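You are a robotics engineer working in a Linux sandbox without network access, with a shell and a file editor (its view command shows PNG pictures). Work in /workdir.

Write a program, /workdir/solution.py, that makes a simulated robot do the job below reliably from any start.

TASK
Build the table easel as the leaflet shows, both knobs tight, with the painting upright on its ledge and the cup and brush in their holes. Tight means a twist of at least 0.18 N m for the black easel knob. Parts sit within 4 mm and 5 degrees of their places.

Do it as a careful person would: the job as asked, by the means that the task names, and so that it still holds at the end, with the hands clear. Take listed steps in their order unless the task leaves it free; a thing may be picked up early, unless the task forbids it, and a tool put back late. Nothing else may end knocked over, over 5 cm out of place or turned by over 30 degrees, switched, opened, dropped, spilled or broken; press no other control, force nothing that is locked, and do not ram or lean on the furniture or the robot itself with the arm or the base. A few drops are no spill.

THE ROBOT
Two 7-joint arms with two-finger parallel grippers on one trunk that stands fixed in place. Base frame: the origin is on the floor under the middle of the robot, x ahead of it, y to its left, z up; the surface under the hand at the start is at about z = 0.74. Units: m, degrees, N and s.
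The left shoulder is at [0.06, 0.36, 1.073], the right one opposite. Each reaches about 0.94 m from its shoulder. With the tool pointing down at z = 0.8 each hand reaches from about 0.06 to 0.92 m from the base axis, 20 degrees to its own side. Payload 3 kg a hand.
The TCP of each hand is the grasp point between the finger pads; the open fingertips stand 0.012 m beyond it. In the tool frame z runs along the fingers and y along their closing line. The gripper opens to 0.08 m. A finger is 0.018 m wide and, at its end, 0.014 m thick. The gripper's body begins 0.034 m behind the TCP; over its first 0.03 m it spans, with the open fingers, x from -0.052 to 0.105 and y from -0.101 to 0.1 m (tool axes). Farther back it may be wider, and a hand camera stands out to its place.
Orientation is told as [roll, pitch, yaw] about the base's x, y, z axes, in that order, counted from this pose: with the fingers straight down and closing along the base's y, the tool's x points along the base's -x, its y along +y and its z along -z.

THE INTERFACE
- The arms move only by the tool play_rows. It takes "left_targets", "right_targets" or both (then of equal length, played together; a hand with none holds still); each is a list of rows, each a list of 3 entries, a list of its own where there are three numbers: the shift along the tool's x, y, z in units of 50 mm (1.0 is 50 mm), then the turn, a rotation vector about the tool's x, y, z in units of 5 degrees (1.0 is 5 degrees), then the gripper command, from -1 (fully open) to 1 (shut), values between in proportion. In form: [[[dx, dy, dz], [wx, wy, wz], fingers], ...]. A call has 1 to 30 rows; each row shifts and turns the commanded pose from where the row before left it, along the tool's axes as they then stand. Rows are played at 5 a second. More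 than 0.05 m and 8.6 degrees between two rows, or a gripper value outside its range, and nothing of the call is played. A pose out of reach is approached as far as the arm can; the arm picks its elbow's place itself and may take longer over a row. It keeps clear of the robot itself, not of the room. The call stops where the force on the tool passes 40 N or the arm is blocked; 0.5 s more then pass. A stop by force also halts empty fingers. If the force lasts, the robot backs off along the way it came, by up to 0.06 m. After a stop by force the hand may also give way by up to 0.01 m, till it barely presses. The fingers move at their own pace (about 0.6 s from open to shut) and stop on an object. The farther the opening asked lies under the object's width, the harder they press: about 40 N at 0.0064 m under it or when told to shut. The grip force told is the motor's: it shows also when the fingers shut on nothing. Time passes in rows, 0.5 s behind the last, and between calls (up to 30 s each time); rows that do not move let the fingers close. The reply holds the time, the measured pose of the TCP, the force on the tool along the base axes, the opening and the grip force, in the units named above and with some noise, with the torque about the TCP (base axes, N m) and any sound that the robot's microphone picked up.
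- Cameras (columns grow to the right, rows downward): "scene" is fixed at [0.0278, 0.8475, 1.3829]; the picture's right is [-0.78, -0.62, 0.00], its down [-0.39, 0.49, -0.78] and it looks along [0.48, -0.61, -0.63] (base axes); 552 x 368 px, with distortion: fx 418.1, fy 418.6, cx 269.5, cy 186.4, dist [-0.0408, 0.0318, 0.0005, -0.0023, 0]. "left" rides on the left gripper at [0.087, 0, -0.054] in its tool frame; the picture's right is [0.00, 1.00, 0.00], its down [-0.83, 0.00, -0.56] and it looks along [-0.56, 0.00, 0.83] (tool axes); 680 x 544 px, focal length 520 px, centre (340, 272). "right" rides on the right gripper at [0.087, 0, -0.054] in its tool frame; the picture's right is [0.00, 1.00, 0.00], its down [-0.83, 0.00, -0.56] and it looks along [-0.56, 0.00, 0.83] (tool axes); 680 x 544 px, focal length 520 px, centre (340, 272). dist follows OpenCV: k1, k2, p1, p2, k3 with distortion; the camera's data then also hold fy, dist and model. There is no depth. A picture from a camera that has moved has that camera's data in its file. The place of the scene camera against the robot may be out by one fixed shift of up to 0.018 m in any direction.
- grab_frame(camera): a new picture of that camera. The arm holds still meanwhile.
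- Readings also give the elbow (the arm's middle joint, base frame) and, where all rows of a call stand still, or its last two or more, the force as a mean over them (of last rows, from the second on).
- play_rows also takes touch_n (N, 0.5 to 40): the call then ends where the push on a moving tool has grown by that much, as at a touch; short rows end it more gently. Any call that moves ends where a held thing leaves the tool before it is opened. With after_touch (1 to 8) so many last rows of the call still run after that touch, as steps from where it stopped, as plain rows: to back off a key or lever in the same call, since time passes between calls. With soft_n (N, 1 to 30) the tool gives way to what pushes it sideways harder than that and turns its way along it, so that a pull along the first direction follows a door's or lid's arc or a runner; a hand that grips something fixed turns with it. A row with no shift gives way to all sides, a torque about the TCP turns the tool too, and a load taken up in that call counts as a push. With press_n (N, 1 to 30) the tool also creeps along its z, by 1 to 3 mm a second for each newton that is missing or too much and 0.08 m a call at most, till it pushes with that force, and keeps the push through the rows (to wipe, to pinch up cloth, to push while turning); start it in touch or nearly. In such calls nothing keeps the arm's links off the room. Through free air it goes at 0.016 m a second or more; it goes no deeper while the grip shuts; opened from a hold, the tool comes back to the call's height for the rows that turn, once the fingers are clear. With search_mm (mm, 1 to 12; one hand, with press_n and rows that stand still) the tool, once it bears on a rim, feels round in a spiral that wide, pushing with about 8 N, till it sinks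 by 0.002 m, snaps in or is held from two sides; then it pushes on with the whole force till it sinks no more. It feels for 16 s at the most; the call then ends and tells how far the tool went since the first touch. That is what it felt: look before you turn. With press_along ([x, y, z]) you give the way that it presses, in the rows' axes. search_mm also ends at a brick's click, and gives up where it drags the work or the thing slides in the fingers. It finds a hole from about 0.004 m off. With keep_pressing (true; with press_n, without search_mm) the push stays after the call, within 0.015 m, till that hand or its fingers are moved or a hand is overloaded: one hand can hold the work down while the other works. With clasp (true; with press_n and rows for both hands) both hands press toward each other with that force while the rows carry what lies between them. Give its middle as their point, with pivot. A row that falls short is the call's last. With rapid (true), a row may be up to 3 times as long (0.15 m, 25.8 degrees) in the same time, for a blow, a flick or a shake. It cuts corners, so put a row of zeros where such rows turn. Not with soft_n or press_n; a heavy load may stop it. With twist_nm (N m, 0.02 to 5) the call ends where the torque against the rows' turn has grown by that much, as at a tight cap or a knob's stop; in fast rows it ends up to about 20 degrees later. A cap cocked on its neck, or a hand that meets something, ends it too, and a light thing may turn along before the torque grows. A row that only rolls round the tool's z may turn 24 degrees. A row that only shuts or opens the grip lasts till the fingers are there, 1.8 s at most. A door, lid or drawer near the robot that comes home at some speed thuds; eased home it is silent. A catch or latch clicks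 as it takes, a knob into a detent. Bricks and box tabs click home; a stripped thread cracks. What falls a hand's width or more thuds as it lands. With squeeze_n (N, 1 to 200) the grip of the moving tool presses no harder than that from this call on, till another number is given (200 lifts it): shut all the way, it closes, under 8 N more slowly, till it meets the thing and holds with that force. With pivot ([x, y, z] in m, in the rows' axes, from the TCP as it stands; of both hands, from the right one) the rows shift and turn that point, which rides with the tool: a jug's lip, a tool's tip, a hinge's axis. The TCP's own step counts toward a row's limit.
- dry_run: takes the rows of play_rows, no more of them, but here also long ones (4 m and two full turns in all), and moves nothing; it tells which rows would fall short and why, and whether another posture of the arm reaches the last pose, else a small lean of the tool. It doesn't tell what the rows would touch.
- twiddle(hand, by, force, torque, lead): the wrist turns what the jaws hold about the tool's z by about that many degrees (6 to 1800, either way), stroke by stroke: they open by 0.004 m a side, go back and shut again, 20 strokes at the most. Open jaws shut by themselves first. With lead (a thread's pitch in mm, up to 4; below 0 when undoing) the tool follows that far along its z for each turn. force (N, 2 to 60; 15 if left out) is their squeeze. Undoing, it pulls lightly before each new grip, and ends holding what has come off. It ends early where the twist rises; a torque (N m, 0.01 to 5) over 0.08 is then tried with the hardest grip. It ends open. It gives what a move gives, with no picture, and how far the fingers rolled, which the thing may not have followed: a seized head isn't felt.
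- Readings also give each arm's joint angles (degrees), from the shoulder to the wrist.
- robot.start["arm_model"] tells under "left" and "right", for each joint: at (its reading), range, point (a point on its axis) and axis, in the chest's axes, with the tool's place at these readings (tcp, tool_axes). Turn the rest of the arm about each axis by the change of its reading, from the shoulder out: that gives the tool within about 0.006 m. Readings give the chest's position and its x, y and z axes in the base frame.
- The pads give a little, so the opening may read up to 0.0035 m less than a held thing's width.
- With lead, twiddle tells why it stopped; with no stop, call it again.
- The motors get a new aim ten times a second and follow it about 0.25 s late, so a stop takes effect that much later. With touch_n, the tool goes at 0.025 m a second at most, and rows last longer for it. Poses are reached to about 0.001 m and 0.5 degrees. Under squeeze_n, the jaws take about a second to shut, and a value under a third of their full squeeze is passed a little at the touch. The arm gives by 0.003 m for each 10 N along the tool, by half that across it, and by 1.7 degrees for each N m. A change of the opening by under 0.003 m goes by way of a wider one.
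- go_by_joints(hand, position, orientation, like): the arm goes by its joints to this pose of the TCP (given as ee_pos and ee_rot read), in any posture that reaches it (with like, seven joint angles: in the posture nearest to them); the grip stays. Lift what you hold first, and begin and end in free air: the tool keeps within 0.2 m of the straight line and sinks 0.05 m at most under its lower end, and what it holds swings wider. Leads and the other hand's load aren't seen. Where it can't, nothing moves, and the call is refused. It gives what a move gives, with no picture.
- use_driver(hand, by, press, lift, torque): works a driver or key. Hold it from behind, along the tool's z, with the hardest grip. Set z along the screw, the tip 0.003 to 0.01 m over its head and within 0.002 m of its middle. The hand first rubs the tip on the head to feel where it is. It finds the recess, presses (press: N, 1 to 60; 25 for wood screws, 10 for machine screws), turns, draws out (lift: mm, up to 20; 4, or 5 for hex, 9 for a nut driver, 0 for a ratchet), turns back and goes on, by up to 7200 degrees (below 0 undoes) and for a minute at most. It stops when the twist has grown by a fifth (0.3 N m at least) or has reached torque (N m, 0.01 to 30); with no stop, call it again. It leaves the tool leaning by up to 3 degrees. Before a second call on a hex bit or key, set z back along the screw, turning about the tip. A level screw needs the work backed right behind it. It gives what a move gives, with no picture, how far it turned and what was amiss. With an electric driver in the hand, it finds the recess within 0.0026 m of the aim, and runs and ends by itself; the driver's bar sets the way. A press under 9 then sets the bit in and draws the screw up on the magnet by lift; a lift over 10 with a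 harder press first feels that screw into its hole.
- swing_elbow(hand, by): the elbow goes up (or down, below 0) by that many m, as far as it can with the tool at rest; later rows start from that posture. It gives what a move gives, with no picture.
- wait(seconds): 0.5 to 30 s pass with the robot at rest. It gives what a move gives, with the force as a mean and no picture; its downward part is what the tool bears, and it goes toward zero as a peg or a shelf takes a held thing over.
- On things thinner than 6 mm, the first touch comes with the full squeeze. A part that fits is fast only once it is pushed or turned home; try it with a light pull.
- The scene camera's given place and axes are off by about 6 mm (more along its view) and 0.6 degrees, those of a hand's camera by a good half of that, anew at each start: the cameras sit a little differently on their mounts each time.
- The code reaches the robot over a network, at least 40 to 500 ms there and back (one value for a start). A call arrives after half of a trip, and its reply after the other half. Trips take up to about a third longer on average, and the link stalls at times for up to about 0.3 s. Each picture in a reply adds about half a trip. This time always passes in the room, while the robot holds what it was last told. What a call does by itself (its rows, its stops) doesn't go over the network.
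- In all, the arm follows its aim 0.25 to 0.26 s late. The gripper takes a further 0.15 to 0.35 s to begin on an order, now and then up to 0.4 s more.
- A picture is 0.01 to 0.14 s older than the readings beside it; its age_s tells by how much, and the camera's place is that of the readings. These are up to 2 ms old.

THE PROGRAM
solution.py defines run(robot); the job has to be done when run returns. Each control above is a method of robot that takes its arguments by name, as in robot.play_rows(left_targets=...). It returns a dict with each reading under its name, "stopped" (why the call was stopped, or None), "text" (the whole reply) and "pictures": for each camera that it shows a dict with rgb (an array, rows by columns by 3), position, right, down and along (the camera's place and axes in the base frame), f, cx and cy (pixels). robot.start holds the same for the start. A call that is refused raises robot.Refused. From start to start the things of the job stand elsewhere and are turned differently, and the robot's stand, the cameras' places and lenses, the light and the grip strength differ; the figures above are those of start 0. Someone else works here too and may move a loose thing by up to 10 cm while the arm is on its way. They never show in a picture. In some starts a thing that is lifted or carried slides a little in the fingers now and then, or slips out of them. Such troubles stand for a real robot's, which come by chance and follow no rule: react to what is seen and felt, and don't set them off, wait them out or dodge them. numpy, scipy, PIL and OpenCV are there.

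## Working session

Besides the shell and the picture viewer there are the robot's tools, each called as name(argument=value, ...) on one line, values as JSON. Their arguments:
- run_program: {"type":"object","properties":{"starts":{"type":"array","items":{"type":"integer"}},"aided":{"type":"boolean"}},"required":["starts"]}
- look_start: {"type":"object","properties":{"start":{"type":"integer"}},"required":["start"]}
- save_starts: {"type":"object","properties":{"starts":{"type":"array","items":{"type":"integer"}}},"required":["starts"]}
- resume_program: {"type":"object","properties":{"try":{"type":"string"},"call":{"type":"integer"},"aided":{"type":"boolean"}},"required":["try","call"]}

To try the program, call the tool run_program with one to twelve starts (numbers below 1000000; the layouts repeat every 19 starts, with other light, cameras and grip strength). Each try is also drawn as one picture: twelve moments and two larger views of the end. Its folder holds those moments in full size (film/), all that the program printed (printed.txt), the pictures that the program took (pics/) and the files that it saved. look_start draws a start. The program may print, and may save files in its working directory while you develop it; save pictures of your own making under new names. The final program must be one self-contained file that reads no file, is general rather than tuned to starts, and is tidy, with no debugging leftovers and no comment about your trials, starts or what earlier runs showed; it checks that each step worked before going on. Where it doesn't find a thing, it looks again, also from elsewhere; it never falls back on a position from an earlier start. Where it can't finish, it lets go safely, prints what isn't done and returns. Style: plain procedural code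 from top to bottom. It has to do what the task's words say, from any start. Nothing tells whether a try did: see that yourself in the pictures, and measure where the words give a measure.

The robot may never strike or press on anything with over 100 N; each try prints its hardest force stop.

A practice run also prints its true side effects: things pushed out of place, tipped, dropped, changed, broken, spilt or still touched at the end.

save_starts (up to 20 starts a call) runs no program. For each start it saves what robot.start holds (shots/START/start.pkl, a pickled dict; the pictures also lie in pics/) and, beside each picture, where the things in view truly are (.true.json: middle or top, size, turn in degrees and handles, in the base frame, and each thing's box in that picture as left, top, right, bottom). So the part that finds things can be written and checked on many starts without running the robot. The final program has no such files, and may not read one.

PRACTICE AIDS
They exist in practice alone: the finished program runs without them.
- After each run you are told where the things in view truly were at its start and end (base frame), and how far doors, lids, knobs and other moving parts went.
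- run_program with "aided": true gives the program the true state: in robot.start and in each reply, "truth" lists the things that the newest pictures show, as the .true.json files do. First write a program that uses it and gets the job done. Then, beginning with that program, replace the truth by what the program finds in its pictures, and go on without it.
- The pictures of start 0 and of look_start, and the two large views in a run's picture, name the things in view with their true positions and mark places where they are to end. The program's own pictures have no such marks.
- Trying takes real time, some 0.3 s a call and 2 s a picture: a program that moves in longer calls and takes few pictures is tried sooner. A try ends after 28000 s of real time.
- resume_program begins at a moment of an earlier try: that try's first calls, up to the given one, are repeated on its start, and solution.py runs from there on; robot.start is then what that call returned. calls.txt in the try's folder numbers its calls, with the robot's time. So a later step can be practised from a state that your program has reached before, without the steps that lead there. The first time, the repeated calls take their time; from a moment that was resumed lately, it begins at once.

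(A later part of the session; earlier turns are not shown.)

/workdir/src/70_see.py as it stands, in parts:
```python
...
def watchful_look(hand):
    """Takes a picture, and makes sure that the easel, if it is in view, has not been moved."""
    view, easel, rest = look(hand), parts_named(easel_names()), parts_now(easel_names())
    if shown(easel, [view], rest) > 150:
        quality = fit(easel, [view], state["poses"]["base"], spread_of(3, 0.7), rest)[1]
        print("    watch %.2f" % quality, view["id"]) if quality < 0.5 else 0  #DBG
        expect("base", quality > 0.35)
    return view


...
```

```bash
cd /workdir && cat src/60_plan.py
```

```text
# ---------------------------------------------------------------- choosing how to hold a part

def grips(points, width, tilts, closing=Y, approach=-Z, cost=0.0):
    """Ways to hold a part: tool poses in its frame, tilted about the closing line, with the camera on either side."""
    found = []
    for point, tilt, side in itertools.product(points, tilts, (1, -1)):
        along = turn(closing, tilt) @ approach
        axes = np.column_stack([np.cross(side * closing, along), side * closing, along])
        found.append({"tool": frame_mm(*point, axes), "width": width * MM, "cost": cost})
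    return found


def both_ways(*tilts):
    return sorted({sign * tilt for tilt in tilts for sign in (1, -1)})


GRIPS = {
    "upright": [grip for closing, width in ((Y, 24), (X, 20)) for sign in (1, -1) for z, tilts in ((178, (35, 42, 50, 60)), (105, (90,)))
                for out in (0, 4, 8) for grip in grips([z * Z + sign * out * np.cross(closing, Z)], width, sign * np.array(tilts), closing, cost=out / 16)]
    + grips([(0, 0, 190)], 24, [0]) + grips([(0, 0, 190)], 20, [0], X),
    "brace": grips([(0, 14, 24), (0, 20, 19), (0, 26, 17)], 10, both_ways(0, 10, 20, 27, 34, 41, 48, 55, 62), X)
    + grips([(0, 33, 17)], 10, [-24, -29, -34], X, cost=0.2) + grips([(0, 40, 16.5)], 10, [-17, -21, -25], X, cost=0.6)
    + grips([(0, 46, 16)], 10, [-11, -15], X, cost=1.5),
    "peg": [grip for tilt, x, z in ((0, 8.7, -12), (10, 9.6, -14.2), (20, 10, -16.6), (28, 9.9, -18.7), (36, 9.5, -20.8), (45, 8.9, -23.1))
            for grip in grips([(x, 0, z)], 14, [tilt], approach=-X, cost=tilt / 60)],
    "ledge": grips([(0, -43, 26.5)], 6, [0], cost=1.5) + grips([(x, -12.5, 18) for x in both_ways(0, 6, 12, 18)], 67, both_ways(0, 15, 25, 32)),
    "slat": grips([(x, 0, z) for x in both_ways(0, 5, 10, 15) for z in (33, 39)], 6, both_ways(0, 12, 20, 26, 32))
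    + [grip for sign in (1, -1) for grip in grips([(sign * x, 0, 36) for x in (50, 57, 64, 71)], 6, sign * np.array([13, 20, 28, 36]), cost=1.0)]
    + [grip for sign in (1, -1) for x, tilt in ((68, 18), (72, 16), (75, 13.5), (77, 12)) for grip in grips([(sign * x, 0, 38)], 6, [sign * tilt], cost=1.3)],
    "rail": grips([(x, 0, 15) for x in both_ways(0, 20)], 28, both_ways(0, 15)) + grips([(0, 0, 18)], 28, [0], cost=1.0)
    + [grip for sign in (1, -1) for grip in grips([(sign * x, 0, 15.5) for x in (15, 40, 62)], 28, sign * np.array([15, 30, 45]), cost=0.6)],
    "knob": grips([(0, 0, 15)], 27, [0]) + grips([(0, 0, 18)], 27, [0], cost=0.7) + grips([(0, 0, 17)], 27, both_ways(15, 25, 35, 42, 50, 57), cost=1.0),
    "painting": grips([(0, 0, 152), (0, 0, 153.5)], 4, [0]) + grips([(0, 0, 154)], 4, both_ways(15), cost=0.3) + grips([(0, 0, 155)], 4, both_ways(28), cost=0.6),
    "brush": grips([(0, 0, 124)], 8, both_ways(0, 12)) + grips([(0, 0, 100)], 8, both_ways(45, 55), cost=0.5),
    "cup": grips([(0, 0, z) for z in (27, 32)], 40, both_ways(0, 10, 20, 30, 40)),
}
# Shut fingers with the edge of their tips on a peg's head.
PEG_PUSHES = [grip for tilt in (16, 22, 30, 38, 46, 55) for grip in grips([(-2, 0, -22) - turn(Y, tilt) @ (-12, 0, 9)], 0, [tilt], approach=-X)]
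RELAY_COST = 2.0
SPINS = {"slat": 2, "rail": 2, "peg": 48, "knob": 24, "brush": 24, "cup": 24}


def usable_grips(kind):
    """The grips at which the part itself leaves the palm free."""
    skin = SHAPES[kind]["skin"]
    return [grip for grip in GRIPS[kind] if min(depth_in(piece, apply(inverse(grip["tool"]), skin)).min() for piece in PALM) > 3 * MM]


def tilt_cost(poses):
    tilt = np.degrees(np.arccos(np.clip(-poses[..., 2, 2], -1, 1)))
    return np.where(tilt < 80, (tilt / 50) ** 2, np.inf)


def room_cost(room):
    return np.where(room > 0.5 * MM, 3 * (1 - np.minimum(room, 0.012) / 0.012) ** 2, np.inf)


def spins_of(kind, pose):
    """The poses that are the same for a symmetric part."""
    count = SPINS.get(kind, 1)
    return np.array([pose @ frame(rotation=turn(Z, 360 * k / count)) for k in range(count)])


def stations(kind, pose, choices, bodies, out, gapes, length=0.04, drop=0.0):
    """For each hand and grip, the cheapest way to hold a part that is at a pose and to leave along out.

    Gives rows of (cost, tool pose, opening, height above the pose at which the hand has to stop).
    """
    spins = spins_of(kind, pose)
    levels = np.r_[np.arange(0, drop + MM, 0.006), np.arange(drop + 0.02, length + 0.021, 0.03)]
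    stops = np.count_nonzero(levels < drop + MM)
    best = {hand: [(np.inf, None, 0, 0)] * len(choices) for hand in HANDS}
    owners, tools, costs = [], [], []
    for index, grip in enumerate(choices):
        poses = spins @ grip["tool"]
        poses = poses[np.isfinite(tilt_cost(poses))]
        if len(poses):
            path = np.repeat(poses[:, None], len(levels), 1)
            path[..., :3, 3] += levels[:, None] * out
            flat = path.reshape(-1, 4, 4)
            widths = [min(grip["width"] + gape, 0.08) for gape in gapes]
            palm = room_cost(palm_room(flat, bodies))
            cost = np.array([palm + room_cost(4 * finger_room(flat, width, bodies, 0.003)) + 0.4 * k for k, width in enumerate(widths)])
            cost = np.maximum.accumulate(cost.reshape(len(widths), len(poses), -1)[..., ::-1], axis=2)[..., ::-1][..., :stops]
            cost = cost + tilt_cost(poses)[:, None] + 60 * levels[:stops] + (levels[:stops] > 0)
            for k in np.nonzero(np.isfinite(cost.min((0, 2))))[0]:
                gape, stop = np.unravel_index(cost[:, k].argmin(), cost[:, k].shape)
                owners.append((index, poses[k], widths[gape], levels[stop]))
                tools.append([path[k, stop], *[shifted(path[k, -1], rise * Z) for rise in (0, 0.09)]])
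                costs.append(cost[gape, k, stop])
    for hand in HANDS if owners else ():
        total = costs + room_cost(arm_room(hand, np.vstack(tools), bodies, spine_parked(other(hand))).reshape(-1, 3).min(1))
        for cost, (index, *how) in zip(total, owners):
            if cost < best[hand][index][0]:
                best[hand][index] = (cost, *how)
    return best


def levelled(pose):
    """A part's attitude with its most nearly vertical axis set straight."""
    axis = pose[:3, np.abs(pose[2, :3]).argmax()]
    return align(axis * np.sign(axis[2]), Z) @ pose[:3, :3]


def set_level(name, pose):
    middle = SHAPES[kind_of(name)]["middle"]
    return frame(apply(pose, middle), levelled(pose)) @ frame(-middle)


def ground_heights(name, aside):
    """A map of the heights on which a part could rest; endless where it may not. Aside means well away from the base."""
    heights = np.where(state["top"] > 0, state["table"], np.inf)
    base = state["poses"]["base"]
    for kind, pose in parts_now([name]):
        for piece in SHAPES[kind]["solids"]:
            corners = apply(pose, piece["corners"])
            covered = outline_mask(to_cells(corners), heights.shape) > 0
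            heights[covered] = np.maximum(heights[covered], corners[:, 2].max() if kind == "base" or "tray" in kind else np.inf)
    for x, y, radius in HOLES:
        heights[outline_mask(to_cells(apply(base, np.column_stack([circle(radius, 12) + (x, y), np.zeros(12)]) * MM)), heights.shape) > 0] -= 0.01
    if aside:
        heights[outline_mask(to_cells(apply(base, box(-215, 215, -185, 185, 0, 1)["corners"])), heights.shape) > 0] = np.inf
    return heights


def resting_spots(name, attitude, aside=False):
    """Poses in which a part can be set down for a new grip: on the base, on a tray or on the table."""
    model = SHAPES[kind_of(name)]
    foot = frame(-attitude @ model["middle"] * (1, 1, 0) - (model["corners"] @ attitude[2]).min() * Z, attitude)
    axes = pivot_of(kind_of(name), foot)[:3, :3]
    skin = apply(foot, model["skin"]) @ axes
    sole = skin[skin[:, 2] < 0.5 * MM]
    half = np.maximum(np.abs(sole[:, :2]).max(0), 3 * MM)
    span = [np.linspace(-reach, reach, int(reach / 0.002) + 2) for reach in np.abs(skin[:, :2]).max(0) + 0.008]
    patch = np.array(list(itertools.product(*span, [0])))
    quarters = [(patch[:, :2] * signs > 0.4 * half).all(1) & (np.abs(patch[:, :2]) <= half + 2 * MM).all(1)
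                for signs in itertools.product((-1, 1), repeat=2)]
    grid = np.array([(x, y, 0) for x in np.arange(0.32, 0.78, 0.02) for y in np.arange(-0.35, 0.65, 0.02)])
    heights, bodies = ground_heights(name, aside), bodies_of(parts_now([name]))
    yaws = [0] if SPINS.get(kind_of(name), 1) > 2 and abs(attitude[2, 2]) > 0.9 else range(0, 360, 30)
    levels = []
    for yaw in yaws:
        cells = np.round(to_cells(grid[:, None] + patch @ (turn(Z, yaw) @ axes).T)).astype(int)
        under = heights[cells[..., 1], cells[..., 0]]
        touching = under >= under.max(1, keepdims=True) - 0.5 * MM
        steady = np.all([touching[:, quarter].any(1) for quarter in quarters], axis=0) if half[0] > 0.09 else touching.all(1)
        levels.append(np.where(steady, under.max(1), np.inf))
    levels = np.array(levels).T
    merit = distances(bodies, grid + (state["table"] + 0.13) * Z, 0.12) + 0.04 * np.isfinite(levels).mean(1)
    merit -= 0.2 * np.linalg.norm(grid[:, :2] - (0.45, state["poses"]["base"][1, 3] - 0.05), axis=1)
    chosen, spots = [], []
    for index in np.argsort(-merit):
        if len(spots) < 60 and np.isfinite(levels[index]).any() and all(np.linalg.norm(grid[index] - grid[k]) > 0.07 for k in chosen):
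            chosen.append(index)
            spots += [frame(grid[index] + level * Z, turn(Z, yaw)) @ foot for yaw, level in zip(yaws, levels[index]) if np.isfinite(level)]
    return spots


def end_stations(goal, choices, base=None, parts=None):
    """The stations at a part's place, as things stand or with the base at another pose among other parts."""
    if base is None:
        base, parts = state["poses"]["base"], parts_now([name for name, _ in state["held"].values()])
    place = PLACES[goal]
    return stations(kind_of(goal), base @ place["pose"], choices, bodies_of(parts), -base[:3, :3] @ place["way"], [0.012, 0.007],
                    place["entry"] + 0.02 * (kind_of(goal) == "ledge"), place["drop"])


def grip_now(hand):
    return {"tool": inverse(state["held"][hand][1]), "width": state["bite"][hand] + 0.5 * MM, "cost": 0.0}


def costs_of(found):
    return np.array([[row[0] for row in found[hand]] for hand in HANDS])


def relays(name, attitude, choices, starts, end_costs, breadth, aside=False):
    """Ways to set a part down in an attitude, for a new grip, as options of plan."""
    kind, bodies, extra = kind_of(name), bodies_of(parts_now([name])), np.array([grip["cost"] for grip in choices])
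    start_costs = costs_of(starts) + extra
    standing = tilt_cost(spins_of(kind, frame(rotation=attitude))[:, None] @ np.array([grip["tool"] for grip in choices])).min(0)
    picks = [[k for costs in both + standing for k in np.argsort(costs)[:breadth] if np.isfinite(costs[k])] for both in (start_costs, end_costs)]
    some, options = sorted(set(picks[0] + picks[1])), []
    for spot in resting_spots(name, attitude, aside) if picks[0] else []:
        middle = stations(kind, spot, [choices[k] for k in some], bodies, Z, [0.024])
        there = costs_of(middle)
        onward = min((there + end_costs[:, some]).min(), (there.min(0) + end_costs[:, some].min(0)).min() + 3 * RELAY_COST,
                     25 - 5 * attitude[2, 2] - np.isfinite(there).mean())
        total = start_costs[:, some] + there
        side, k = np.unravel_index(total.argmin(), total.shape)
        hand = HANDS[side]
        options.append((RELAY_COST + total.min() + onward, name, hand, choices[some[k]], starts[hand][some[k]], middle[hand][k], spot))
        if options[-1][0] < RELAY_COST + start_costs.min() + end_costs.min() + 1.5:
            break
    return options


def start_stations(name, choices, pose=None, parts=None):
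    pose, parts = state["poses"][name] if pose is None else pose, parts or parts_now([name])
    return stations(kind_of(name), pose, choices, bodies_of(parts), Z, [0.024, 0.012])


def plan_aside(names):
    """Like plan, for a part that is only to be laid out of the way."""
    name, choices = names[0], usable_grips(kind_of(names[0]))
    options = relays(name, levelled(state["poses"][name]), choices, start_stations(name, choices), np.zeros((2, len(choices))), 8, True)
    return min(options + [(np.inf, name, HANDS[0], None, None, None, None)], key=lambda option: option[0])


def plan(names, goal):
    """Chooses which of the parts to take, with which hand and grip, and whether to set it down on the way.

    Gives the cost, the part, the hand, the grip, the stations at both ends, and the spot to set it down or None.
    """
    kind, choices = kind_of(goal), usable_grips(kind_of(goal))
    ends = end_stations(goal, choices)
    end_costs = costs_of(ends) + [grip["cost"] if kind != "knob" or grip["tool"][2, 2] < -0.99 else np.inf for grip in choices]
    starts = {name: start_stations(name, choices) for name in names}
    DBG["ends"], DBG["starts"], DBG["choices"] = ends, starts, choices  #DBG
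    options = []
    for name in names:
        total = costs_of(starts[name]) + end_costs
        side, k = np.unravel_index(total.argmin(), total.shape)
        options.append((total.min(), name, HANDS[side], choices[k], starts[name][HANDS[side]][k], ends[HANDS[side]][k], None))
    if not any(np.isfinite(costs_of(found)).any() for found in starts.values()):
        starts = {name: start_stations(name, choices, set_level(name, state["poses"][name])) for name in names}
    name = min(names, key=lambda name: costs_of(starts[name]).min())
    attitudes = [levelled(state["poses"][name])] * 2 + [lying["rotation"] for lying in RESTS[kind][:1]] + FALLEN[kind]
    for round_number, attitude in enumerate(attitudes if kind not in ("brush", "painting") else []):
        fair = 8 if round_number else RELAY_COST + 0.5 + end_costs.min() + costs_of(starts[name]).min()
        if np.isfinite(end_costs).any() and min(option[0] for option in options) > fair:
            options += relays(name, attitude, choices, starts[name], end_costs, 20 if round_number else 5)
    return min(options, key=lambda option: option[0])



def small_things():
    return [name for name in state["poses"] if kind_of(name) in ("knob", "cup") and name not in state["missing"]]


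def built_before(kind, base):
    """The easel on a base, as it stands when the first part of a kind is due."""
    due = itertools.takewhile(lambda goal: kind_of(goal) != kind, PLACES)
    return [("base", base)] + [(kind_of(goal), base @ PLACES[goal]["pose"]) for goal in due]


def crowded(name):
    """Whether the growing easel would make a part much harder to reach than it is now."""
    kind = kind_of(name)
    choices, easel = usable_grips(kind), built_before(kind, state["poses"]["base"])
    left = [part for part in parts_now([name]) if part[0] not in dict(easel)]
    later = costs_of(start_stations(name, choices, parts=left + easel)).min()
    return later > 2.4 and later > costs_of(start_stations(name, choices)).min() + 1


def awkwardness(base):
    """How awkward the steps close to the table, the braces and the pegs, would be with the base at a pose."""
    parts, total = parts_now(["base"] + small_things()) + built_before("brace", base), 0.0
    for goal in list(PLACES)[2:6]:
        choices = usable_grips(kind_of(goal))
        cost = (costs_of(end_stations(goal, choices, base, parts)) + [grip["cost"] for grip in choices]).min()
        total += np.clip(cost - 2.5, 0, 10)
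        print("%.1f" % cost, end=" ") if DBG.get("verbose") else 0  #DBG
    return total


def pushes():
    """Straight pushes through the base's middle with both fingers on one edge.

    Gives the hand, its pose at the edge, the shift, and the small things that have to make way.
    """
    base, bodies = state["poses"]["base"], bodies_of(parts_now(["base"] + small_things()))
    skin, inland = apply(base, SHAPES["base"]["skin"]), cv2.erode(state["top"], np.ones((9, 9), np.uint8))
    near = np.minimum(distances(bodies, skin, 0.01, False) - MM, 0.007)
    for (side, half), skew in itertools.product(zip((0, 90, 180, 270), (0.118, 0.088) * 2), (0, 10, -10, 19, -19)):
        way, length = base[:3, :3] @ turn(Z, side + skew) @ X, 0.0
        while length < 0.084:
            cells = np.round(to_cells(apply(shifted(base, length * way), SHAPES["base"]["corners"] * 0.8))).astype(int)
            if (distances(bodies, skin + (length + 0.005) * way, 0.01, False) < near).any() or not inland[cells[:, 1], cells[:, 0]].all():
                break
            length += 0.005
        edge = base[:3, 3] - way * (half + 0.009) / np.cos(np.radians(skew)) + 0.026 * Z
        for reach in sorted({min(length, 0.03), min(length, 0.045), min(length, 0.065), length}) if length > 0.014 else ():
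            options = []
            for hand, spin in itertools.product(HANDS, (0, 180)):
                start = posed(edge, yaw_of(base[:3, 0]) + side + spin)
                poses = np.array([shifted(start, way * along + Z * rise) for along in (-0.008, reach / 2, reach) for rise in (0, 0.06)])
                room = np.min([finger_room(poses, 0.08, bodies) + 4 * MM, palm_room(poses, bodies), arm_room(hand, poses, bodies, spine_parked(other(hand)))])
                options.append((room, hand, start))
            room, hand, start = max(options, key=lambda option: option[0])
            swept = np.vstack([points + share * reach * way for points in (skin, apply(shifted(start, -0.008 * way), finger_points(0.08))) for share in (0, 0.5, 1)])
            if room > 6 * MM:
                yield hand, start, reach * way, [name for name in small_things() if distances(bodies_of(parts_named([name])), swept, 0.01, False).min() < 5 * MM]


def best_push():
    """The push that makes the most room round the base for the least effort, or None if none is needed."""
    base, tall = state["poses"]["base"], bodies_of(parts_now(["base"]))
    behind = apply(base, np.array([(x, 130, 130) for x in (-150, 150)]) * MM)
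    effort = lambda push: 20 * max(0, np.linalg.norm(push[2]) - 0.045) + 0.7 * len(push[3])
    least, best = awkwardness(base) - 1.2, None
    options = pushes() if least > 0 else []
    for push in sorted(options, key=lambda push: effort(push) - 30 * distances(tall, behind + push[2], 0.1).sum())[:25]:
        cost = effort(push) + (awkwardness(shifted(base, push[2])) if effort(push) < least else 0)
        if cost < least:
            least, best = cost - 0.3, push
    return best
```

```bash
cd /workdir && cat src/40_motion.py src/20_kit.py
```

```text
# ---------------------------------------------------------------- moving

def call(name, **arguments):
    """Gives the robot an order, and notices when a held part has left the fingers."""
    reply = getattr(state["robot"], name)(**arguments)
    state["read"].update(reply)
    note_call(name, arguments, reply)  #DBG
    for hand, (part, _) in list(state["held"].items()):
        gone = hand + "_targets" in arguments and "left the tool" in (reply["stopped"] or "")
        if state["grip"][hand] == 1 and (gone or opening(hand) < 0.6 * state["bite"][hand]):
            state["aim"].update({moved: tool(moved) for moved in HANDS if reply.get("stopped") and moved + "_targets" in arguments})
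            state["poses"][part] = shifted(load_pose(hand), -Z)
            state["missing"].add(part)
            del state["held"][hand]
            raise RuntimeError(f"the {kind_of(part)} slipped out of the fingers")
    return reply


def tool(hand):
    return tool_pose(state["read"], hand)


def load_pose(hand):
    return tool(hand) @ state["held"][hand][1]


def opening(hand):
    return state["read"][hand + "_grip_width"]


def joints(hand):
    return np.array(state["read"][hand + "_joint angles"], float)


def posed(position, spin=0.0, lean=(0, 0, 0)):
    """A tool pose: fingers down, spun about the vertical, then leaned by a rotation vector (degrees)."""
    return frame(position, turn(lean, 1) @ turn(Z, spin) @ DOWN)


def spin_and_lean(pose):
    lean = align(-Z, pose[:3, 2])
    return yaw_of(lean.T @ -pose[:3, 0]), np.degrees(Rotation.from_matrix(lean).as_rotvec())


def line(hand, start, end, step=0.048, angle=8.2):
    """Poses from start (left out) to end; the tool spins the way round that the wrist allows."""
    (spin0, lean0), (spin1, lean1) = spin_and_lean(start), spin_and_lean(end)
    spin = wrist_roll(hand, end)[0] - wrist_roll(hand, start)[0]
    spin = wrap(spin1 - spin0) if abs(spin) > 340 else spin
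    shift = end[:3, 3] - start[:3, 3]
    at = lambda t: posed(start[:3, 3] + t * shift, spin0 + t * spin, lean0 + t * (lean1 - lean0))
    rate = max(100 * gap(at(t), at(t + 0.01))[1] for t in (0, 0.5, 0.99))
    count = int(np.ceil(max(np.linalg.norm(shift) / step, rate / angle, 1e-6)))
    return [at(t) for t in np.arange(1, count + 1) / count]


def rows_to(hand, poses):
    rows = []
    for before, after in zip([state["aim"][hand]] + poses, poses):
        step = inverse(before) @ after
        rows.append([(step[:3, 3] / 0.05).tolist(), (np.degrees(turn_between(np.eye(4), step)) / 5).tolist(), state["grip"][hand]])
    return rows


def play(hand, poses, **options):
    """Plays a list of poses; returns why the arm stopped early, or None."""
    for first in range(0, len(poses), 30):
        part = poses[first:first + 30]
        reply = call("play_rows", **{hand + "_targets": rows_to(hand, part)}, **options)
        if reply["stopped"]:
            state["aim"][hand] = aim_after_stop(hand, [state["aim"][hand]] + part, reply["stopped"])
            return reply["stopped"]
        if "out of reach" in reply["text"] and (gap(tool(hand), part[-1])[0] > 0.005 or gap(tool(hand), part[-1])[1] > 2):
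            state["aim"][hand] = tool(hand)
            raise RuntimeError(f"the {hand} arm fell short")
        state["aim"][hand] = part[-1]
    return None


def aim_after_stop(hand, poses, reason):
    if "on the row's line" not in reason:
        return tool(hand)
    nearest = min(poses, key=lambda pose: gap(pose, tool(hand))[0])
    way = unit(poses[-1][:3, 3] - poses[0][:3, 3])
    return shifted(nearest, way * (way @ (tool(hand)[:3, 3] - nearest[:3, 3])))


def move(hand, end, step=0.048, angle=8.2, **options):
    return play(hand, line(hand, state["aim"][hand], end, step, angle), **options)


def routes(hand, end):
    """Clear ways to a pose, each a list of poses: up, across and down, with a step aside at either end if need be."""
    start = state["aim"][hand]
    lowest, pinch = max(start[2, 3], end[2, 3]), min(0, room_along(hand, [start])[0] - MM)
    asides = [0.09 * turn(Z, angle)[0] + 0.01 * Z for angle in (90, -90, 0, 180, 45, -45, 135, -135)]
    narrow = []
    for first, last in [(0, 0)] + [pair for aside in asides for pair in ((aside, 0), (0, aside))]:
        feet, best = [shifted(start, first), shifted(end, last)], (0, None)
        for rise in (0, 0.03, 0.07, 0.12, 0.18, 0.25, 0.33):
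            corners = [start, feet[0], *[shifted(foot, Z * max(0, lowest + rise - foot[2, 3])) for foot in feet], feet[1], end]
            legs = [(a, b) for a, b in zip(corners, corners[1:]) if max(gap(a, b)) > 1e-5] or [(start, end)]
            poses = np.array([pose for a, b in legs for pose in line(hand, a, b, 0.02, 8)])
            from_ends = np.min([np.linalg.norm(poses[:, :3, 3] - pose[:3, 3], axis=1) for pose in (start, end)], axis=0)
            room = room_along(hand, poses) - pinch * (from_ends < 0.05)
            room = (room + np.where(room > 0, 0.01 * np.clip(1 - from_ends / 0.15, 0, 1), 0)).min()
            if room > best[0]:
                best = room, [pose for a, b in legs for pose in line(hand, a, b)]
            if room > 0.01:
                yield best[1]
                break
        else:
            if best[0] > 0:
                narrow.append(best)
    yield from (way for _, way in sorted(narrow, key=lambda option: -option[0]))


def in_reach(hand, poses):
    some = poses[::-len(poses) // 30][::-1]
    reply = state["robot"].dry_run(**{hand + "_targets": rows_to(hand, some)})
    note_dry(hand, reply)  #DBG
    return "fall short" not in reply["text"]


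def go(hand, end, tries=3):
    """Goes to a pose by a clear way that the arm can follow; tells whether there was one."""
    distance, angle = gap(tool(hand), state["aim"][hand])
    if distance > 5 * MM or angle > 2:
        print("    RESYNC", hand, distance, angle)  #DBG
        state["aim"][hand] = tool(hand)
    for way in itertools.islice(routes(hand, end), tries):
        if in_reach(hand, way):
            if play(hand, way) or np.linalg.norm(state["read"][hand + "_wrist_force"]) > 12:
                raise RuntimeError(f"the {hand} hand was stopped on its way")
            return True
    return False


def travel(hand, end):
    """Goes to a pose, if need be by way of the hand's parking place and with the other hand out of the way."""
    if go(hand, end, 8):
        return
    checkpoint("detour", hand=hand, end=end)  #DBG
    if other(hand) not in state["held"]:
        park(other(hand))
    if not go(hand, end, 4):
        park(hand)
        if not go(hand, end, 17):
            checkpoint("no way", hand=hand, end=end)  #DBG
            raise RuntimeError(f"there is no clear way for the {hand} hand")


def park(hand):
    """Takes a hand out of the other's way, and its arm back to the posture that the plans count on."""
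    spot = parked(hand)
    if gap(spot, state["aim"][hand])[0] > 0.01 and not go(hand, spot, 17):
        checkpoint("no way", hand=hand, end=spot)  #DBG
        raise RuntimeError(f"there is no clear way back for the {hand} hand")
    easy = postures(hand, spot[None])[2][0]
    if np.abs(joints(hand) - easy).max() > 35:
        call("go_by_joints", hand=hand, position=spot[:3, 3].tolist(), orientation=[0.0, 0.0, 0.0], like=easy.tolist())
        state["aim"][hand] = spot


def settle(hand, goal, within, points=np.zeros((1, 3))):
    """Brings some points that ride with the tool to where a goal pose has them; a single move misses by a millimetre or two."""
    for _ in range(5):
        now, aim = tool(hand), state["aim"][hand]
        misses, twist = apply(goal, points) - apply(now, points), turn_between(now, goal)
        miss, askew = misses.mean(0), np.linalg.norm(twist) > np.radians(0.8)
        if np.linalg.norm(misses, axis=1).max() < within and not askew:
            return
        gain = 1.0 if np.linalg.norm(miss) > 3 * MM or np.linalg.norm(twist) > np.radians(1.5) else 0.6
        twist *= askew or np.linalg.norm(misses - miss, axis=1).max() > 0.7 * within
        pivot = frame(apply(aim, points).mean(0))
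        move(hand, pivot @ small_move(gain * np.r_[miss, twist]) @ inverse(pivot) @ aim, 0.006, 2)


def feel(hand, by, force, step=0.7 * MM):
    """Moves slowly until the push has grown by force; tells whether it has."""
    return nudge(hand, by, step, touch_n=force) is not None


def press(hand, poses, way, force, **options):
    """Plays poses while the tool keeps pushing along a way."""
    along = state["aim"][hand][:3, :3].T @ way
    call("play_rows", **{hand + "_targets": rows_to(hand, poses)}, press_n=force, press_along=along.tolist(), **options)
    state["aim"][hand] = tool(hand)


def nudge(hand, by, step=0.02, **options):
    return move(hand, shifted(state["aim"][hand], by), step, **options)


def spun(hand, degrees):
    """The hand's aim, turned about the vertical through its load."""
    about = frame(load_pose(hand)[:3, 3])
    return about @ frame(rotation=turn(Z, degrees)) @ inverse(about) @ state["aim"][hand]


def set_grip(hand, width, then=()):
    state["grip"][hand] = float(np.clip(1 - width / 0.04, -1, 1))
    return play(hand, [state["aim"][hand], *then])


def look(hand):
    picture = call("grab_frame", camera=hand)["pictures"][hand]
    view = blank_view(hand, given_pose(picture) @ inverse(state["bracket"][hand]), opening(hand), arm_bodies(other(hand)))
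    view["rgb"] = np.asarray(picture["rgb"], np.uint8)
    view["light"] = light_of(view["rgb"])
    keep_view(view)  #DBG
    return view


def eye_pose(hand, target, distance, heading, tilt, roll=0.0):
    """The tool pose whose camera looks at a point, tilted from straight down toward a heading and rolled about its view."""
    bracket = state["bracket"][hand]
    rotation = turn(Z, heading) @ turn(Y, np.degrees(np.arccos(bracket[2, 2])) - tilt) @ DOWN @ turn(bracket[:3, 2], roll)
    return frame(target - rotation @ (bracket[:3, 3] + distance * bracket[:3, 2]), rotation)


def start_up(robot):
    state.update(robot=robot, read=dict(robot.start), mount={hand: np.eye(4) for hand in HANDS}, grip={hand: -1.0 for hand in HANDS})
    state.update(poses={}, held={}, bite={}, missing=set(), margin=4 * MM, table=0.74, lens=robot.start["pictures"])
    state["aim"] = {hand: tool(hand) for hand in HANDS}
    state["bracket"] = {hand: inverse(tool(hand)) @ given_pose(robot.start["pictures"][hand]) for hand in HANDS}

    chest = frame(robot.start["chest position"], np.array(robot.start["chest axes"]).T)
    state["arm"] = {}
    for hand in HANDS:
        model = robot.start["arm_model"][hand]
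        axes = Rotation.from_matrix(np.array(model["tool_axes"]).T).as_matrix()
        state["arm"][hand] = {"at": np.array(model["at"]), "range": np.array(model["range"]), "point": apply(chest, model["point"]),
                              "axis": unit(np.array(model["axis"]) @ chest[:3, :3].T), "tool": chest @ frame(model["tcp"], axes)}

# ---------------------------------------------------------------- the kit
# Axes of every part as it sits in the easel: x to the right, y to the back, z up.

def tray(width, depth, holders):
    """An open tray; holders are (x, y, width, depth, height)."""
    x, y = width / 2, depth / 2
    rims = [box(-x, x, -y, 4 - y, 0, 10), box(-x, x, y - 4, y, 0, 10), box(-x, 4 - x, -y, y, 0, 10), box(x - 4, x, -y, y, 0, 10)]
    blocks = [box(u - w / 2, u + w / 2, v - d / 2, v + d / 2, 6, 6 + h) for u, v, w, d, h in holders]
    return shape([box(-x, x, -y, y, 0, 6)] + rims + blocks, spacing=5)


SHAPES = {
    "small_tray": tray(290, 330, [(x, y, 16, 16, 12) for x in (-85, -5) for y in (-5, 40, 85)] + [(x, 135, 14, 14, 20) for x in (-77, -13)]
                       + [(x, 20, 19, 38, 11) for x in (70, 115)] + [(100, 125, 17, 17, 20)] + [(x, -61, 14, 19, 3) for x in (-96, 6)]),
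    "long_tray": tray(290, 280, [(0, y, 240, 8, 6) for y in (-55, 55)]),
    "leaflet": shape([box(-218, 218, 0, 30, -1, 0, sharp=False), prism([(0, 0), (200, 0), (165, 300)], 0, -218, 218)], spacing=8),
    "base": shape([box(-118, 118, -88, 88, 0, 26)],
                  lines=[edge for x in (-85, 85) for edge in rectangle(x, 22, 26, 20.8, 24.8) + rectangle(x, 57, 26, 11, 31)],
                  rings=[((-95, -62, 26), Z, 4.35), ((80, -58, 26), Z, 20.8)], spacing=4),
    "upright": shape([box(-10, 4, -12, 12, 0, 198), box(4, 10, -12, 12, 0, 73), box(4, 10, -12, -3.65, 73, 198),
                      box(4, 10, 3.65, 12, 73, 198), cylinder(2.6, 198, 217, -2)],
                     rings=[((x, 0, 56), X, 3.4) for x in (-10, 10)], rods=[(199, 215, 2.6, 2.6, -2)], spacing=2.5),
    "brace": shape([prism([(0, 0), (45, 0), (45, 8), (11, 33), (0, 33)], 0, -5, 5), box(-5, 5, 7.5, 37.5, -14, 0)], spacing=1.5),
    "peg": shape([cylinder(7, -22, 0), cylinder(3, 0, 20)], rings=[((0, 0, -22), Z, 6.5), ((0, 0, 0), Z, 6.8), ((0, 0, 20), Z, 2.2)],
                 rods=[(-20, -1, 7, 7, 0), (1, 18.5, 3, 3, 0)]),
    "ledge": shape([box(-112, 112, -46, -13, 0, 13), box(-74, 74, -13, 13, 0, 13), box(-112, -96, -13, 13, 0, 13),
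                    box(96, 112, -13, 13, 0, 13), box(-112, 112, 13, 21, 0, 34), box(-112, 112, -46, -40, 13, 21)], spacing=3),
    "slat": shape([box(-80, 80, -3, 3, 0, 39)], spacing=2.5),
    "rail": shape([box(-104, 104, -14, 14, 0, 12)], rings=[((x, 0, z), Z, 4) for x in (-87, 87) for z in (0, 12)], spacing=2.5),
    "stud": shape([cylinder(2.6, 198, 217, -2)], rings=[((-2, 0, 217), Z, 2)], rods=[(199, 216, 2.6, 2.6, -2)] * 2),
    "knob": shape([cylinder(13.5, 3.3, 14), cylinder(8.5, 0, 3.3)], rods=[(4, 12.5, 13.7, 13.7, 0), (0.3, 3, 8.5, 8.5, 0)],
                  rings=[((0, 0, z), Z, r) for z, r in ((14, 12.9), (14, 3), (3.3, 13.4), (0, 8.5), (0, 3))]),
    "painting": shape([box(-52.5, 52.5, -2, 2, 0, 150)], spacing=2.5),
    "cup": shape([cylinder(20, 0, 34)], rings=[((0, 0, 0), Z, 20), ((0, 0, 34), Z, 20), ((0, 0, 34), Z, 17)], rods=[(1, 33, 20, 20, 0)]),
    "brush": shape([cylinder(4, 0, 154)], rods=[(0, 130, 4, 4, 0)]),
}


PAINTING_HOLDER = frame_mm(-45, 135, 6)
HOLES = [(-85, 22, 17), (85, 22, 17), (-85, 57, 17), (85, 57, 17), (-95, -62, 6), (80, -58, 23)]
MORTISE = 20
FOOT = 26 - MORTISE
PEG_LEVEL = FOOT + 56
SHELF = PEG_LEVEL + 7 + 13
TOP = FOOT + 198
ENDS = np.array([(-87, 0, 0), (87, 0, 0)]) * MM


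def place(pose, entry, on=(), way=-Z, drop=0, hover=None, tips=0):
    """A part's place on the base: its pose, how far before that it enters, the uprights that guide it, which way
    it goes in, how far it may slide by itself, where it waits first, and how far it tips forward when let go."""
    return {"pose": pose, "entry": entry * MM, "on": ["upright " + side for side in on], "way": way, "drop": drop * MM,
            "hover": (-12 * way if hover is None else np.array(hover)) * MM, "tips": frame(rotation=turn(X, tips))}


# The leaflet's steps, in their order.
PLACES = {
    "upright left": place(frame_mm(-85, 22, FOOT), MORTISE),
    "upright right": place(frame_mm(85, 22, FOOT, turn(Z, 180)), MORTISE),
    "brace left": place(frame_mm(-85, 34.5, 26), 14, hover=(0, 5, 10)),
    "brace right": place(frame_mm(85, 34.5, 26), 14, hover=(0, 5, 10)),
    "peg left": place(frame_mm(-95, 22, PEG_LEVEL, turn(Y, 90)), 20, ["left"], X),
    "peg right": place(frame_mm(95, 22, PEG_LEVEL, turn(Y, -90)), 20, ["right"], -X),
    "ledge placed": place(frame_mm(0, 22, SHELF - 13), TOP - SHELF + 13, HANDS, drop=42, hover=(0, 0, 31), tips=3),
    "slat low": place(frame_mm(0, 22, SHELF), TOP - SHELF, HANDS, drop=42),
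    "slat middle": place(frame_mm(0, 22, SHELF + 39), TOP - SHELF - 39, HANDS, drop=54),
    "slat high": place(frame_mm(0, 22, SHELF + 78), TOP - SHELF - 78, HANDS, drop=12),
    "rail placed": place(frame_mm(0, 22, TOP), 19, HANDS),
    "knob left": place(frame_mm(-87, 22, TOP + 12), 7, ["left"], hover=(0, 0, 18)),
    "knob right": place(frame_mm(87, 22, TOP + 12), 7, ["right"], hover=(0, 0, 18)),
    "painting placed": place(frame_mm(0, -14, SHELF - 2, turn(X, -4)), 9, tips=-5),
    "brush placed": place(frame_mm(-95, -62, 6), 20),
    "cup placed": place(frame_mm(80, -58, 16), 10),
}
```

```bash
cd /workdir && sed -i 's/expect("base", quality > 0.35)/expect("base", quality > 0.42)/' src/70_see.py && ls dev && cat dev/env.py && cat dev/lay.py && cat dev/dbg.py && cat dev/x_a.py dev/x_q.py dev/x_r.py && cat dev/build.py && ls runs | tail -20
```

```text
__pycache__
a.png
all_dump.py
b.png
brief.sh
build.py
c.png
cal0.pkl
d.png
dbg.py
dims.py
e1.py
e2.py
e3.py
e4.py
e5.py
ed.py
env.py
ev.py
found0.pkl
found1.pkl
found10.pkl
found11.pkl
found12.pkl
found13.pkl
found14.pkl
found15.pkl
found16.pkl
found17.pkl
found18.pkl
found2.pkl
found3.pkl
found4.pkl
found5.pkl
found6.pkl
found7.pkl
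found8.pkl
found9.pkl
kn.py
l0.png
l1.png
l2.png
lay.py
lib0.py
m0.png
m12.png
m18.png
m6.png
mont.py
o1.txt
o2.txt
r.sh
show.sh
t_bias.py
t_cal.py
t_cal2.py
t_col.py
t_d2.py
t_d3.py
t_depth.py
t_dim.py
t_find.py
t_held.py
t_hist.py
t_ik.py
t_k.py
t_la.py
t_lay.py
t_lev.py
t_map.py
t_ml.py
t_p2.py
t_par.py
t_peg.py
t_plan.py
t_q.py
t_r29.py
t_s.py
t_sv.py
t_v.py
t_w.py
t_w2.py
t_way.py
t_x.py
t_z2.py
tab.py
tile.py
tj.py
truth.txt
tv.py
tz.py
x_a.py
x_b.py
x_k.py
x_q.py
x_r.py
x_res.py
x_s.py
x_survey.py
x_t.py
x_u.py
x_v.py
import sys,re,glob,time; sys.path.insert(0,'/workdir/dev')
import build
exec(compile(build.text(['/workdir/dev/dbg.py']),'/workdir/dev/all_dump.py','exec'))
open('/workdir/dev/all_dump.py','w').write(build.text(['/workdir/dev/dbg.py']))
from env import *
def setup(i,upto=None):
    use_start(i); state['poses'],_,state['top']=pickle.load(open(f'found{i}.pkl','rb'))
    P=state['poses']
    for n,p in P.items():
        k=kind_of(n); low=apply(p,SHAPES[k]['corners'])[:,2].min()
        lv=[0.74] if k in('base','small_tray','long_tray','leaflet') else [0.746] if k in('slat','brace','peg','brush','painting') else [0.752] if k=='upright' else [0.74,0.746,0.752]
        if k in('knob','cup'): p[:3,:3]=np.eye(3); low=p[2,3]
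        p[2,3]+=min(lv,key=lambda z:abs(z-(low-0.002)))-low
    for g in PLACES if upto else []:
        if g==upto: break
        k=kind_of(g)
        if k!=kind_of(upto): del P[[n for n in P if kind_of(n)==k and n not in PLACES][0]]
        P[g]=P['base']@PLACES[g]['pose']
    return P
def why(name):
    kind=kind_of(name); bodies=bodies_of(parts_now([name])); pose=state['poses'][name]
    for g in usable_grips(kind):
        T=spins_of(kind,pose)@g['tool']; T=T[np.isfinite(tilt_cost(T))]
        if not len(T): continue
        f=finger_room(T,g['width']+0.012,bodies); p=palm_room(T,bodies); a={h:arm_room(h,T,bodies,spine_parked(other(h))) for h in HANDS}
        k=np.minimum(np.minimum(f*4,p),np.maximum(*a.values())).argmax()
        print(p6(g['tool']).round(),'f %.1f p %.1f'%(f[k]*1e3,p[k]*1e3),*['%s %.1f (%.0f)'%(h,a[h][k]*1e3,postures(h,T[k][None])[1][0]) for h in HANDS],'max',f.max().round(4),p.max().round(4),max(x.max() for x in a.values()).round(4))
import pickle
import warnings; warnings.simplefilter("ignore")
np.set_printoptions(precision=2,suppress=True,linewidth=200)
def load(f):
    r=pickle.load(open(f,'rb')); h=[k for k in r['pictures'] if k!='scene'][0]
    return view_from(r['pictures'][h],h,r.get('opening',0.08))
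def use_start(i):
    import types
    d=pickle.load(open('/workdir/shots/%d/start.pkl'%(i%19),'rb'))
    start_up(types.SimpleNamespace(start=d))
    return d
def draw(view,parts,others=(),z=2,crop=False,pad=25,size=None,fingers=False):
    im=view['rgb'][...,::-1].astype(np.uint8)
    px=project(view,visible_edges(view,parts,others)[0])[0] if parts else np.zeros((0,2))
    x0=y0=0
    if crop and len(px):
        c=(px.min(0)+px.max(0))/2; s=int((px.max(0)-px.min(0)).max()+2*pad); s=min(s,680)
        x0,y0=int(c[0]-s/2),int(c[1]-s/2)
        im=cv2.warpAffine(im,np.float32([[1,0,-x0],[0,1,-y0]]),(s,s)); z=(size or 480)/s
    im=cv2.resize(im,None,fx=z,fy=z,interpolation=cv2.INTER_CUBIC)
    for p in px: cv2.circle(im,tuple(int(round(v*16)) for v in ((p-(x0,y0)+0.5)*z-0.5)),14,(255,255,0),-1,cv2.LINE_AA,4)
    if fingers:
        for pose,pieces,g in view['screens'][:2]+view['screens'][4:]:
            for pc in pieces:
                for a,b in pc['edges']:
                    q=(project(view,apply(pose,[a,b]))[0]-(x0,y0)+0.5)*z
                    cv2.line(im,tuple(q[0].astype(int).tolist()),tuple(q[1].astype(int).tolist()),(255,0,255),1)
    if crop: im=cv2.resize(im,(size or 480,size or 480))
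    return np.ascontiguousarray(im[::-1,::-1])
def sheet(ims,cols,out):
    ims=list(ims)
    while len(ims)%cols: ims.append(ims[0]*0)
    cv2.imwrite(out,np.vstack([np.hstack(ims[i:i+cols]) for i in range(0,len(ims),cols)]))
def p6(T):
    return np.r_[T[:3,3]*1000,Rotation.from_matrix(T[:3,:3]).as_euler('xyz',degrees=True)]
import ctypes,builtins
cv2.setNumThreads(1)
    for _f in ('scipy_openblas_set_num_threads64_','scipy_openblas_set_num_threads','openblas_set_num_threads'):
        try: getattr(ctypes.CDLL(_l),_f)(1)
        except Exception: pass
def quiet():
    def pr(*a,**k):
        if 'file' in k: return builtins.print(*a,**k)
        with open('dev.txt','a') as f: builtins.print(*a,**k,file=f)
        if a and str(a[0]).startswith(('Not done','The easel','Stopped','GAVE')): builtins.print(*a,**k)
    globals()['print']=pr
import time; DBG={'n':0,'v':0,'t0':time.time()}
def note_call(name,arguments,reply):
    DBG['n']+=1
    r=state['read']
    with open('log.txt','a') as f:
        a={k:(len(v) if k.endswith('targets') else v) for k,v in arguments.items()}
        f.write('%d %s %s -> %s\n'%(DBG['n'],name,a,reply.get('stopped')))
        for h in HANDS:
            if h+'_targets' in arguments or arguments.get('hand')==h:
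                f.write('    %s %s F%s T%s w%.1f g%.0f q%s\n'%(h,np.array(r[h+'_ee_pos'])*1000,r[h+'_ee_rot'],r[h+'_wrist_force'],r[h+'_wrist_torque'],r[h+'_grip_width']*1000,r[h+'_gripper_force'],r[h+'_joint angles']) if 0 else '    %s %s %s F%s T%s w%.1f g%.0f q%s\n'%(h,np.array(r[h+'_ee_pos'])*1000,r[h+'_ee_rot'],r[h+'_wrist_force'],r[h+'_wrist_torque'],r[h+'_grip_width']*1000,r[h+'_gripper_force'],r[h+'_joint angles']))
    with open('texts.txt','a') as f: f.write('## %d\n%s\n'%(DBG['n'],reply.get('text')))
def keep_view(view):
    DBG['v']+=1; view['id']=DBG['v']
    d={k:v for k,v in view.items() if k not in('rgb','light')}; d['rgb']=view['rgb'].astype(np.uint8); d['bracket']=state['bracket']; d['mount']=dict(state['mount']); d['call']=DBG['n']
    d['poses']=dict(state['poses']); d['held']=dict(state['held']); d['read']={k:v for k,v in state['read'].items() if k not in ('pictures','text','arm_model')}
    pickle.dump(d,open('v%03d.pkl'%DBG['v'],'wb'))
def loadv(f,mount=False):
    d=pickle.load(open(f,'rb')); d['light']=light_of(d['rgb']); state['bracket']=d['bracket']
    if mount: state['mount']=dict(d['mount'])
    d.setdefault('size',(680,544)); d.setdefault('screens',[(d['tool']@p,FINGER,1.5*MM) for p in finger_poses(d['opening'])])
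    return d
def truth_of(i):
    import json
    th={}
    for c in ['scene','left','right']:
        for t in json.load(open(f'/workdir/shots/{i%19}/pics/000_{c}.true.json'))['things']: th[(t['name'],tuple(t['centre']))]=t
    names={'easel base':'base','easel upright':'upright','easel brace':'brace','red ledge peg':'peg','easel ledge':'ledge','easel slat':'slat','easel top rail':'rail','flower painting':'painting','teal dipper':'cup','purple brush':'brush','black easel knob':'knob'}
    return [(names[t['name']],np.array(t['centre']),t['yaw'],t['tilt']) for t in th.values()]
def note_fit(views):
    for v in views:
        im=draw(v,parts_now(),z=1.5); cv2.imwrite('f%03d.jpg'%v['id'],im)
        pickle.dump({'given':v['given'],'poses':dict(state['poses']),'held':dict(state['held']),'parts':parts_now()},open('f%03d.pkl'%v['id'],'wb'))
def checkpoint(label,**extra):
    d={k:v for k,v in state.items() if k not in('robot',)}; d['read']={k:v for k,v in d['read'].items() if k!='pictures'}
    pickle.dump((d,DBG['n'],DBG['v'],extra),open('c%04d.pkl'%DBG['n'],'wb')); import time
    print('== call %d %s t=%.0f cpu=%.0f real=%.0f rss=%d'%(DBG['n'],label,state['read']['clock'],time.process_time(),time.time()-DBG['t0'],__import__('resource').getrusage(0).ru_maxrss//1000))
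def restore(robot,f):
    d,DBG['n'],DBG['v'],extra=pickle.load(open(f,'rb')); state.update(bite={h:d['read'][h+'_grip_width'] for h in HANDS},missing=set(),margin=4*MM); state.update(d); state['robot']=robot
    return extra
def status(tag,hand):
    r=state['read']; rel=inverse(state['poses']['base'])
    print('   ',tag,p6(rel@tool(hand)@state['held'][hand][1]) if hand in state['held'] else '','F',rel[:3,:3]@r[hand+'_wrist_force'],'T',rel[:3,:3]@r[hand+'_wrist_torque'],'w%.1f'%(opening(hand)/MM),'STOP' if r.get('stopped') else '',*[l for l in r['text'].split('\n') if 'sound' in l or 'hear' in l or 'search' in l])
TN={'easel base':'base','easel upright':'upright','easel brace':'brace','red ledge peg':'peg','easel ledge':'ledge','easel slat':'slat','easel top rail':'rail','flower painting':'painting','teal dipper':'cup','purple brush':'brush','black easel knob':'knob'}
def true_state(goal):
    tr=state['read'].get('truth')
    if not tr: return
    tr=tr['things'] if isinstance(tr,dict) else tr
    b=[t for t in tr if t['name']=='easel base']
    B=frame(np.array(b[0]['centre'])-0.013*Z,turn(Z,b[0]['yaw'])) if b else state['poses']['base']
    want=apply(PLACES[goal]['pose'],SHAPES[kind_of(goal)]['middle'])
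    c=[(np.linalg.norm(apply(inverse(B),t['centre'])-want),k) for k,t in enumerate(tr) if TN.get(t['name'])==kind_of(goal)]
    if c: t=tr[min(c)[1]]; print('    TRUE',goal,(apply(inverse(B),t['centre'])-want)*1000,'yaw',wrap(t['yaw']-yaw_of(B[:3,0])),'tilt',t['tilt'],'base err',p6(inverse(B)@state['poses']['base'])[[0,1,5]])
def note_dry(hand,reply):
    DBG['n']+=1
    with open('log.txt','a') as f: f.write('%d dry %s %s\n'%(DBG['n'],hand,reply['text']))
    if 'short' in reply['text']: print('    DRY',DBG['n'],reply['text'][:170])
def tz(kind):
    tr=state['read'].get('truth') or []; tr=tr['things'] if isinstance(tr,dict) else tr
    return [(t['centre'],t['yaw'],t['tilt']) for t in tr if TN.get(t['name'])==kind]
def dev_skip(goal,skipped):
    print('GAVE UP',goal); skipped.append(goal); DBG['troubles']=[]
    for hand in list(state['held']): set_aside(hand)
    back_off()
def load_error(hand,goal,tr):
    B=state['poses']['base']; out=[]
    for kind,p in [(kind_of(goal),load_pose(hand))]+[(kind_of(g),state['poses'][g]) for g in PLACES[goal]['on'] or ['base']]:
        m=apply(p,SHAPES[kind]['middle']); c=[(m-t['centre'])@B[:3,:3]*1000 for t in tr if TN.get(t['name'])==kind]
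        e=min(c,key=np.linalg.norm) if c else np.full(3,np.nan); out.append(e if np.linalg.norm(e)<40 else np.full(3,np.nan))
    return out
def true_load(hand,goal):
    tr=state['read'].get('truth') or []; tr=tr['things'] if isinstance(tr,dict) else tr
    if tr: print('    ERR',goal,*[e.round(1) for e in load_error(hand,goal,tr)])
def steps(goals):
    for goal in goals:
        if not take_step(goal): print('GAVE UP',goal); return
quiet()
def run(robot):
    restore(robot,RESUME[0])
    steps(list(PLACES)[RESUME[1]:RESUME[2]])
import sys,glob,re
def text(extra=None,final=False):
    s=''.join(open(f).read() for f in sorted(glob.glob('/workdir/src/*.py')))
    if final: s=''.join(l for l in s.splitlines(True) if '#DBG' not in l).replace('  #FINAL','')
    else: s=re.sub(r'while (.*):  #FINAL','while False:',s)
    if extra: s+='\n\n'+''.join(open(e).read()+'\n' for e in extra)
    return s
if __name__=='__main__':
    a=sys.argv[1:]
    if a==['final']: open('/workdir/solution.py','w').write(text(final=True))
    else: open('/workdir/solution.py','w').write(text(['/workdir/dev/dbg.py']+a))
041_start17
041_start2
041_start3
041_start5
041_start7
041_start8
042_start0
043_start17
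044_start19
044_start22
044_start23
044_start24
044_start25
044_start28
044_start29
044_start30
044_start31
044_start33
044_start34
044_start37
```

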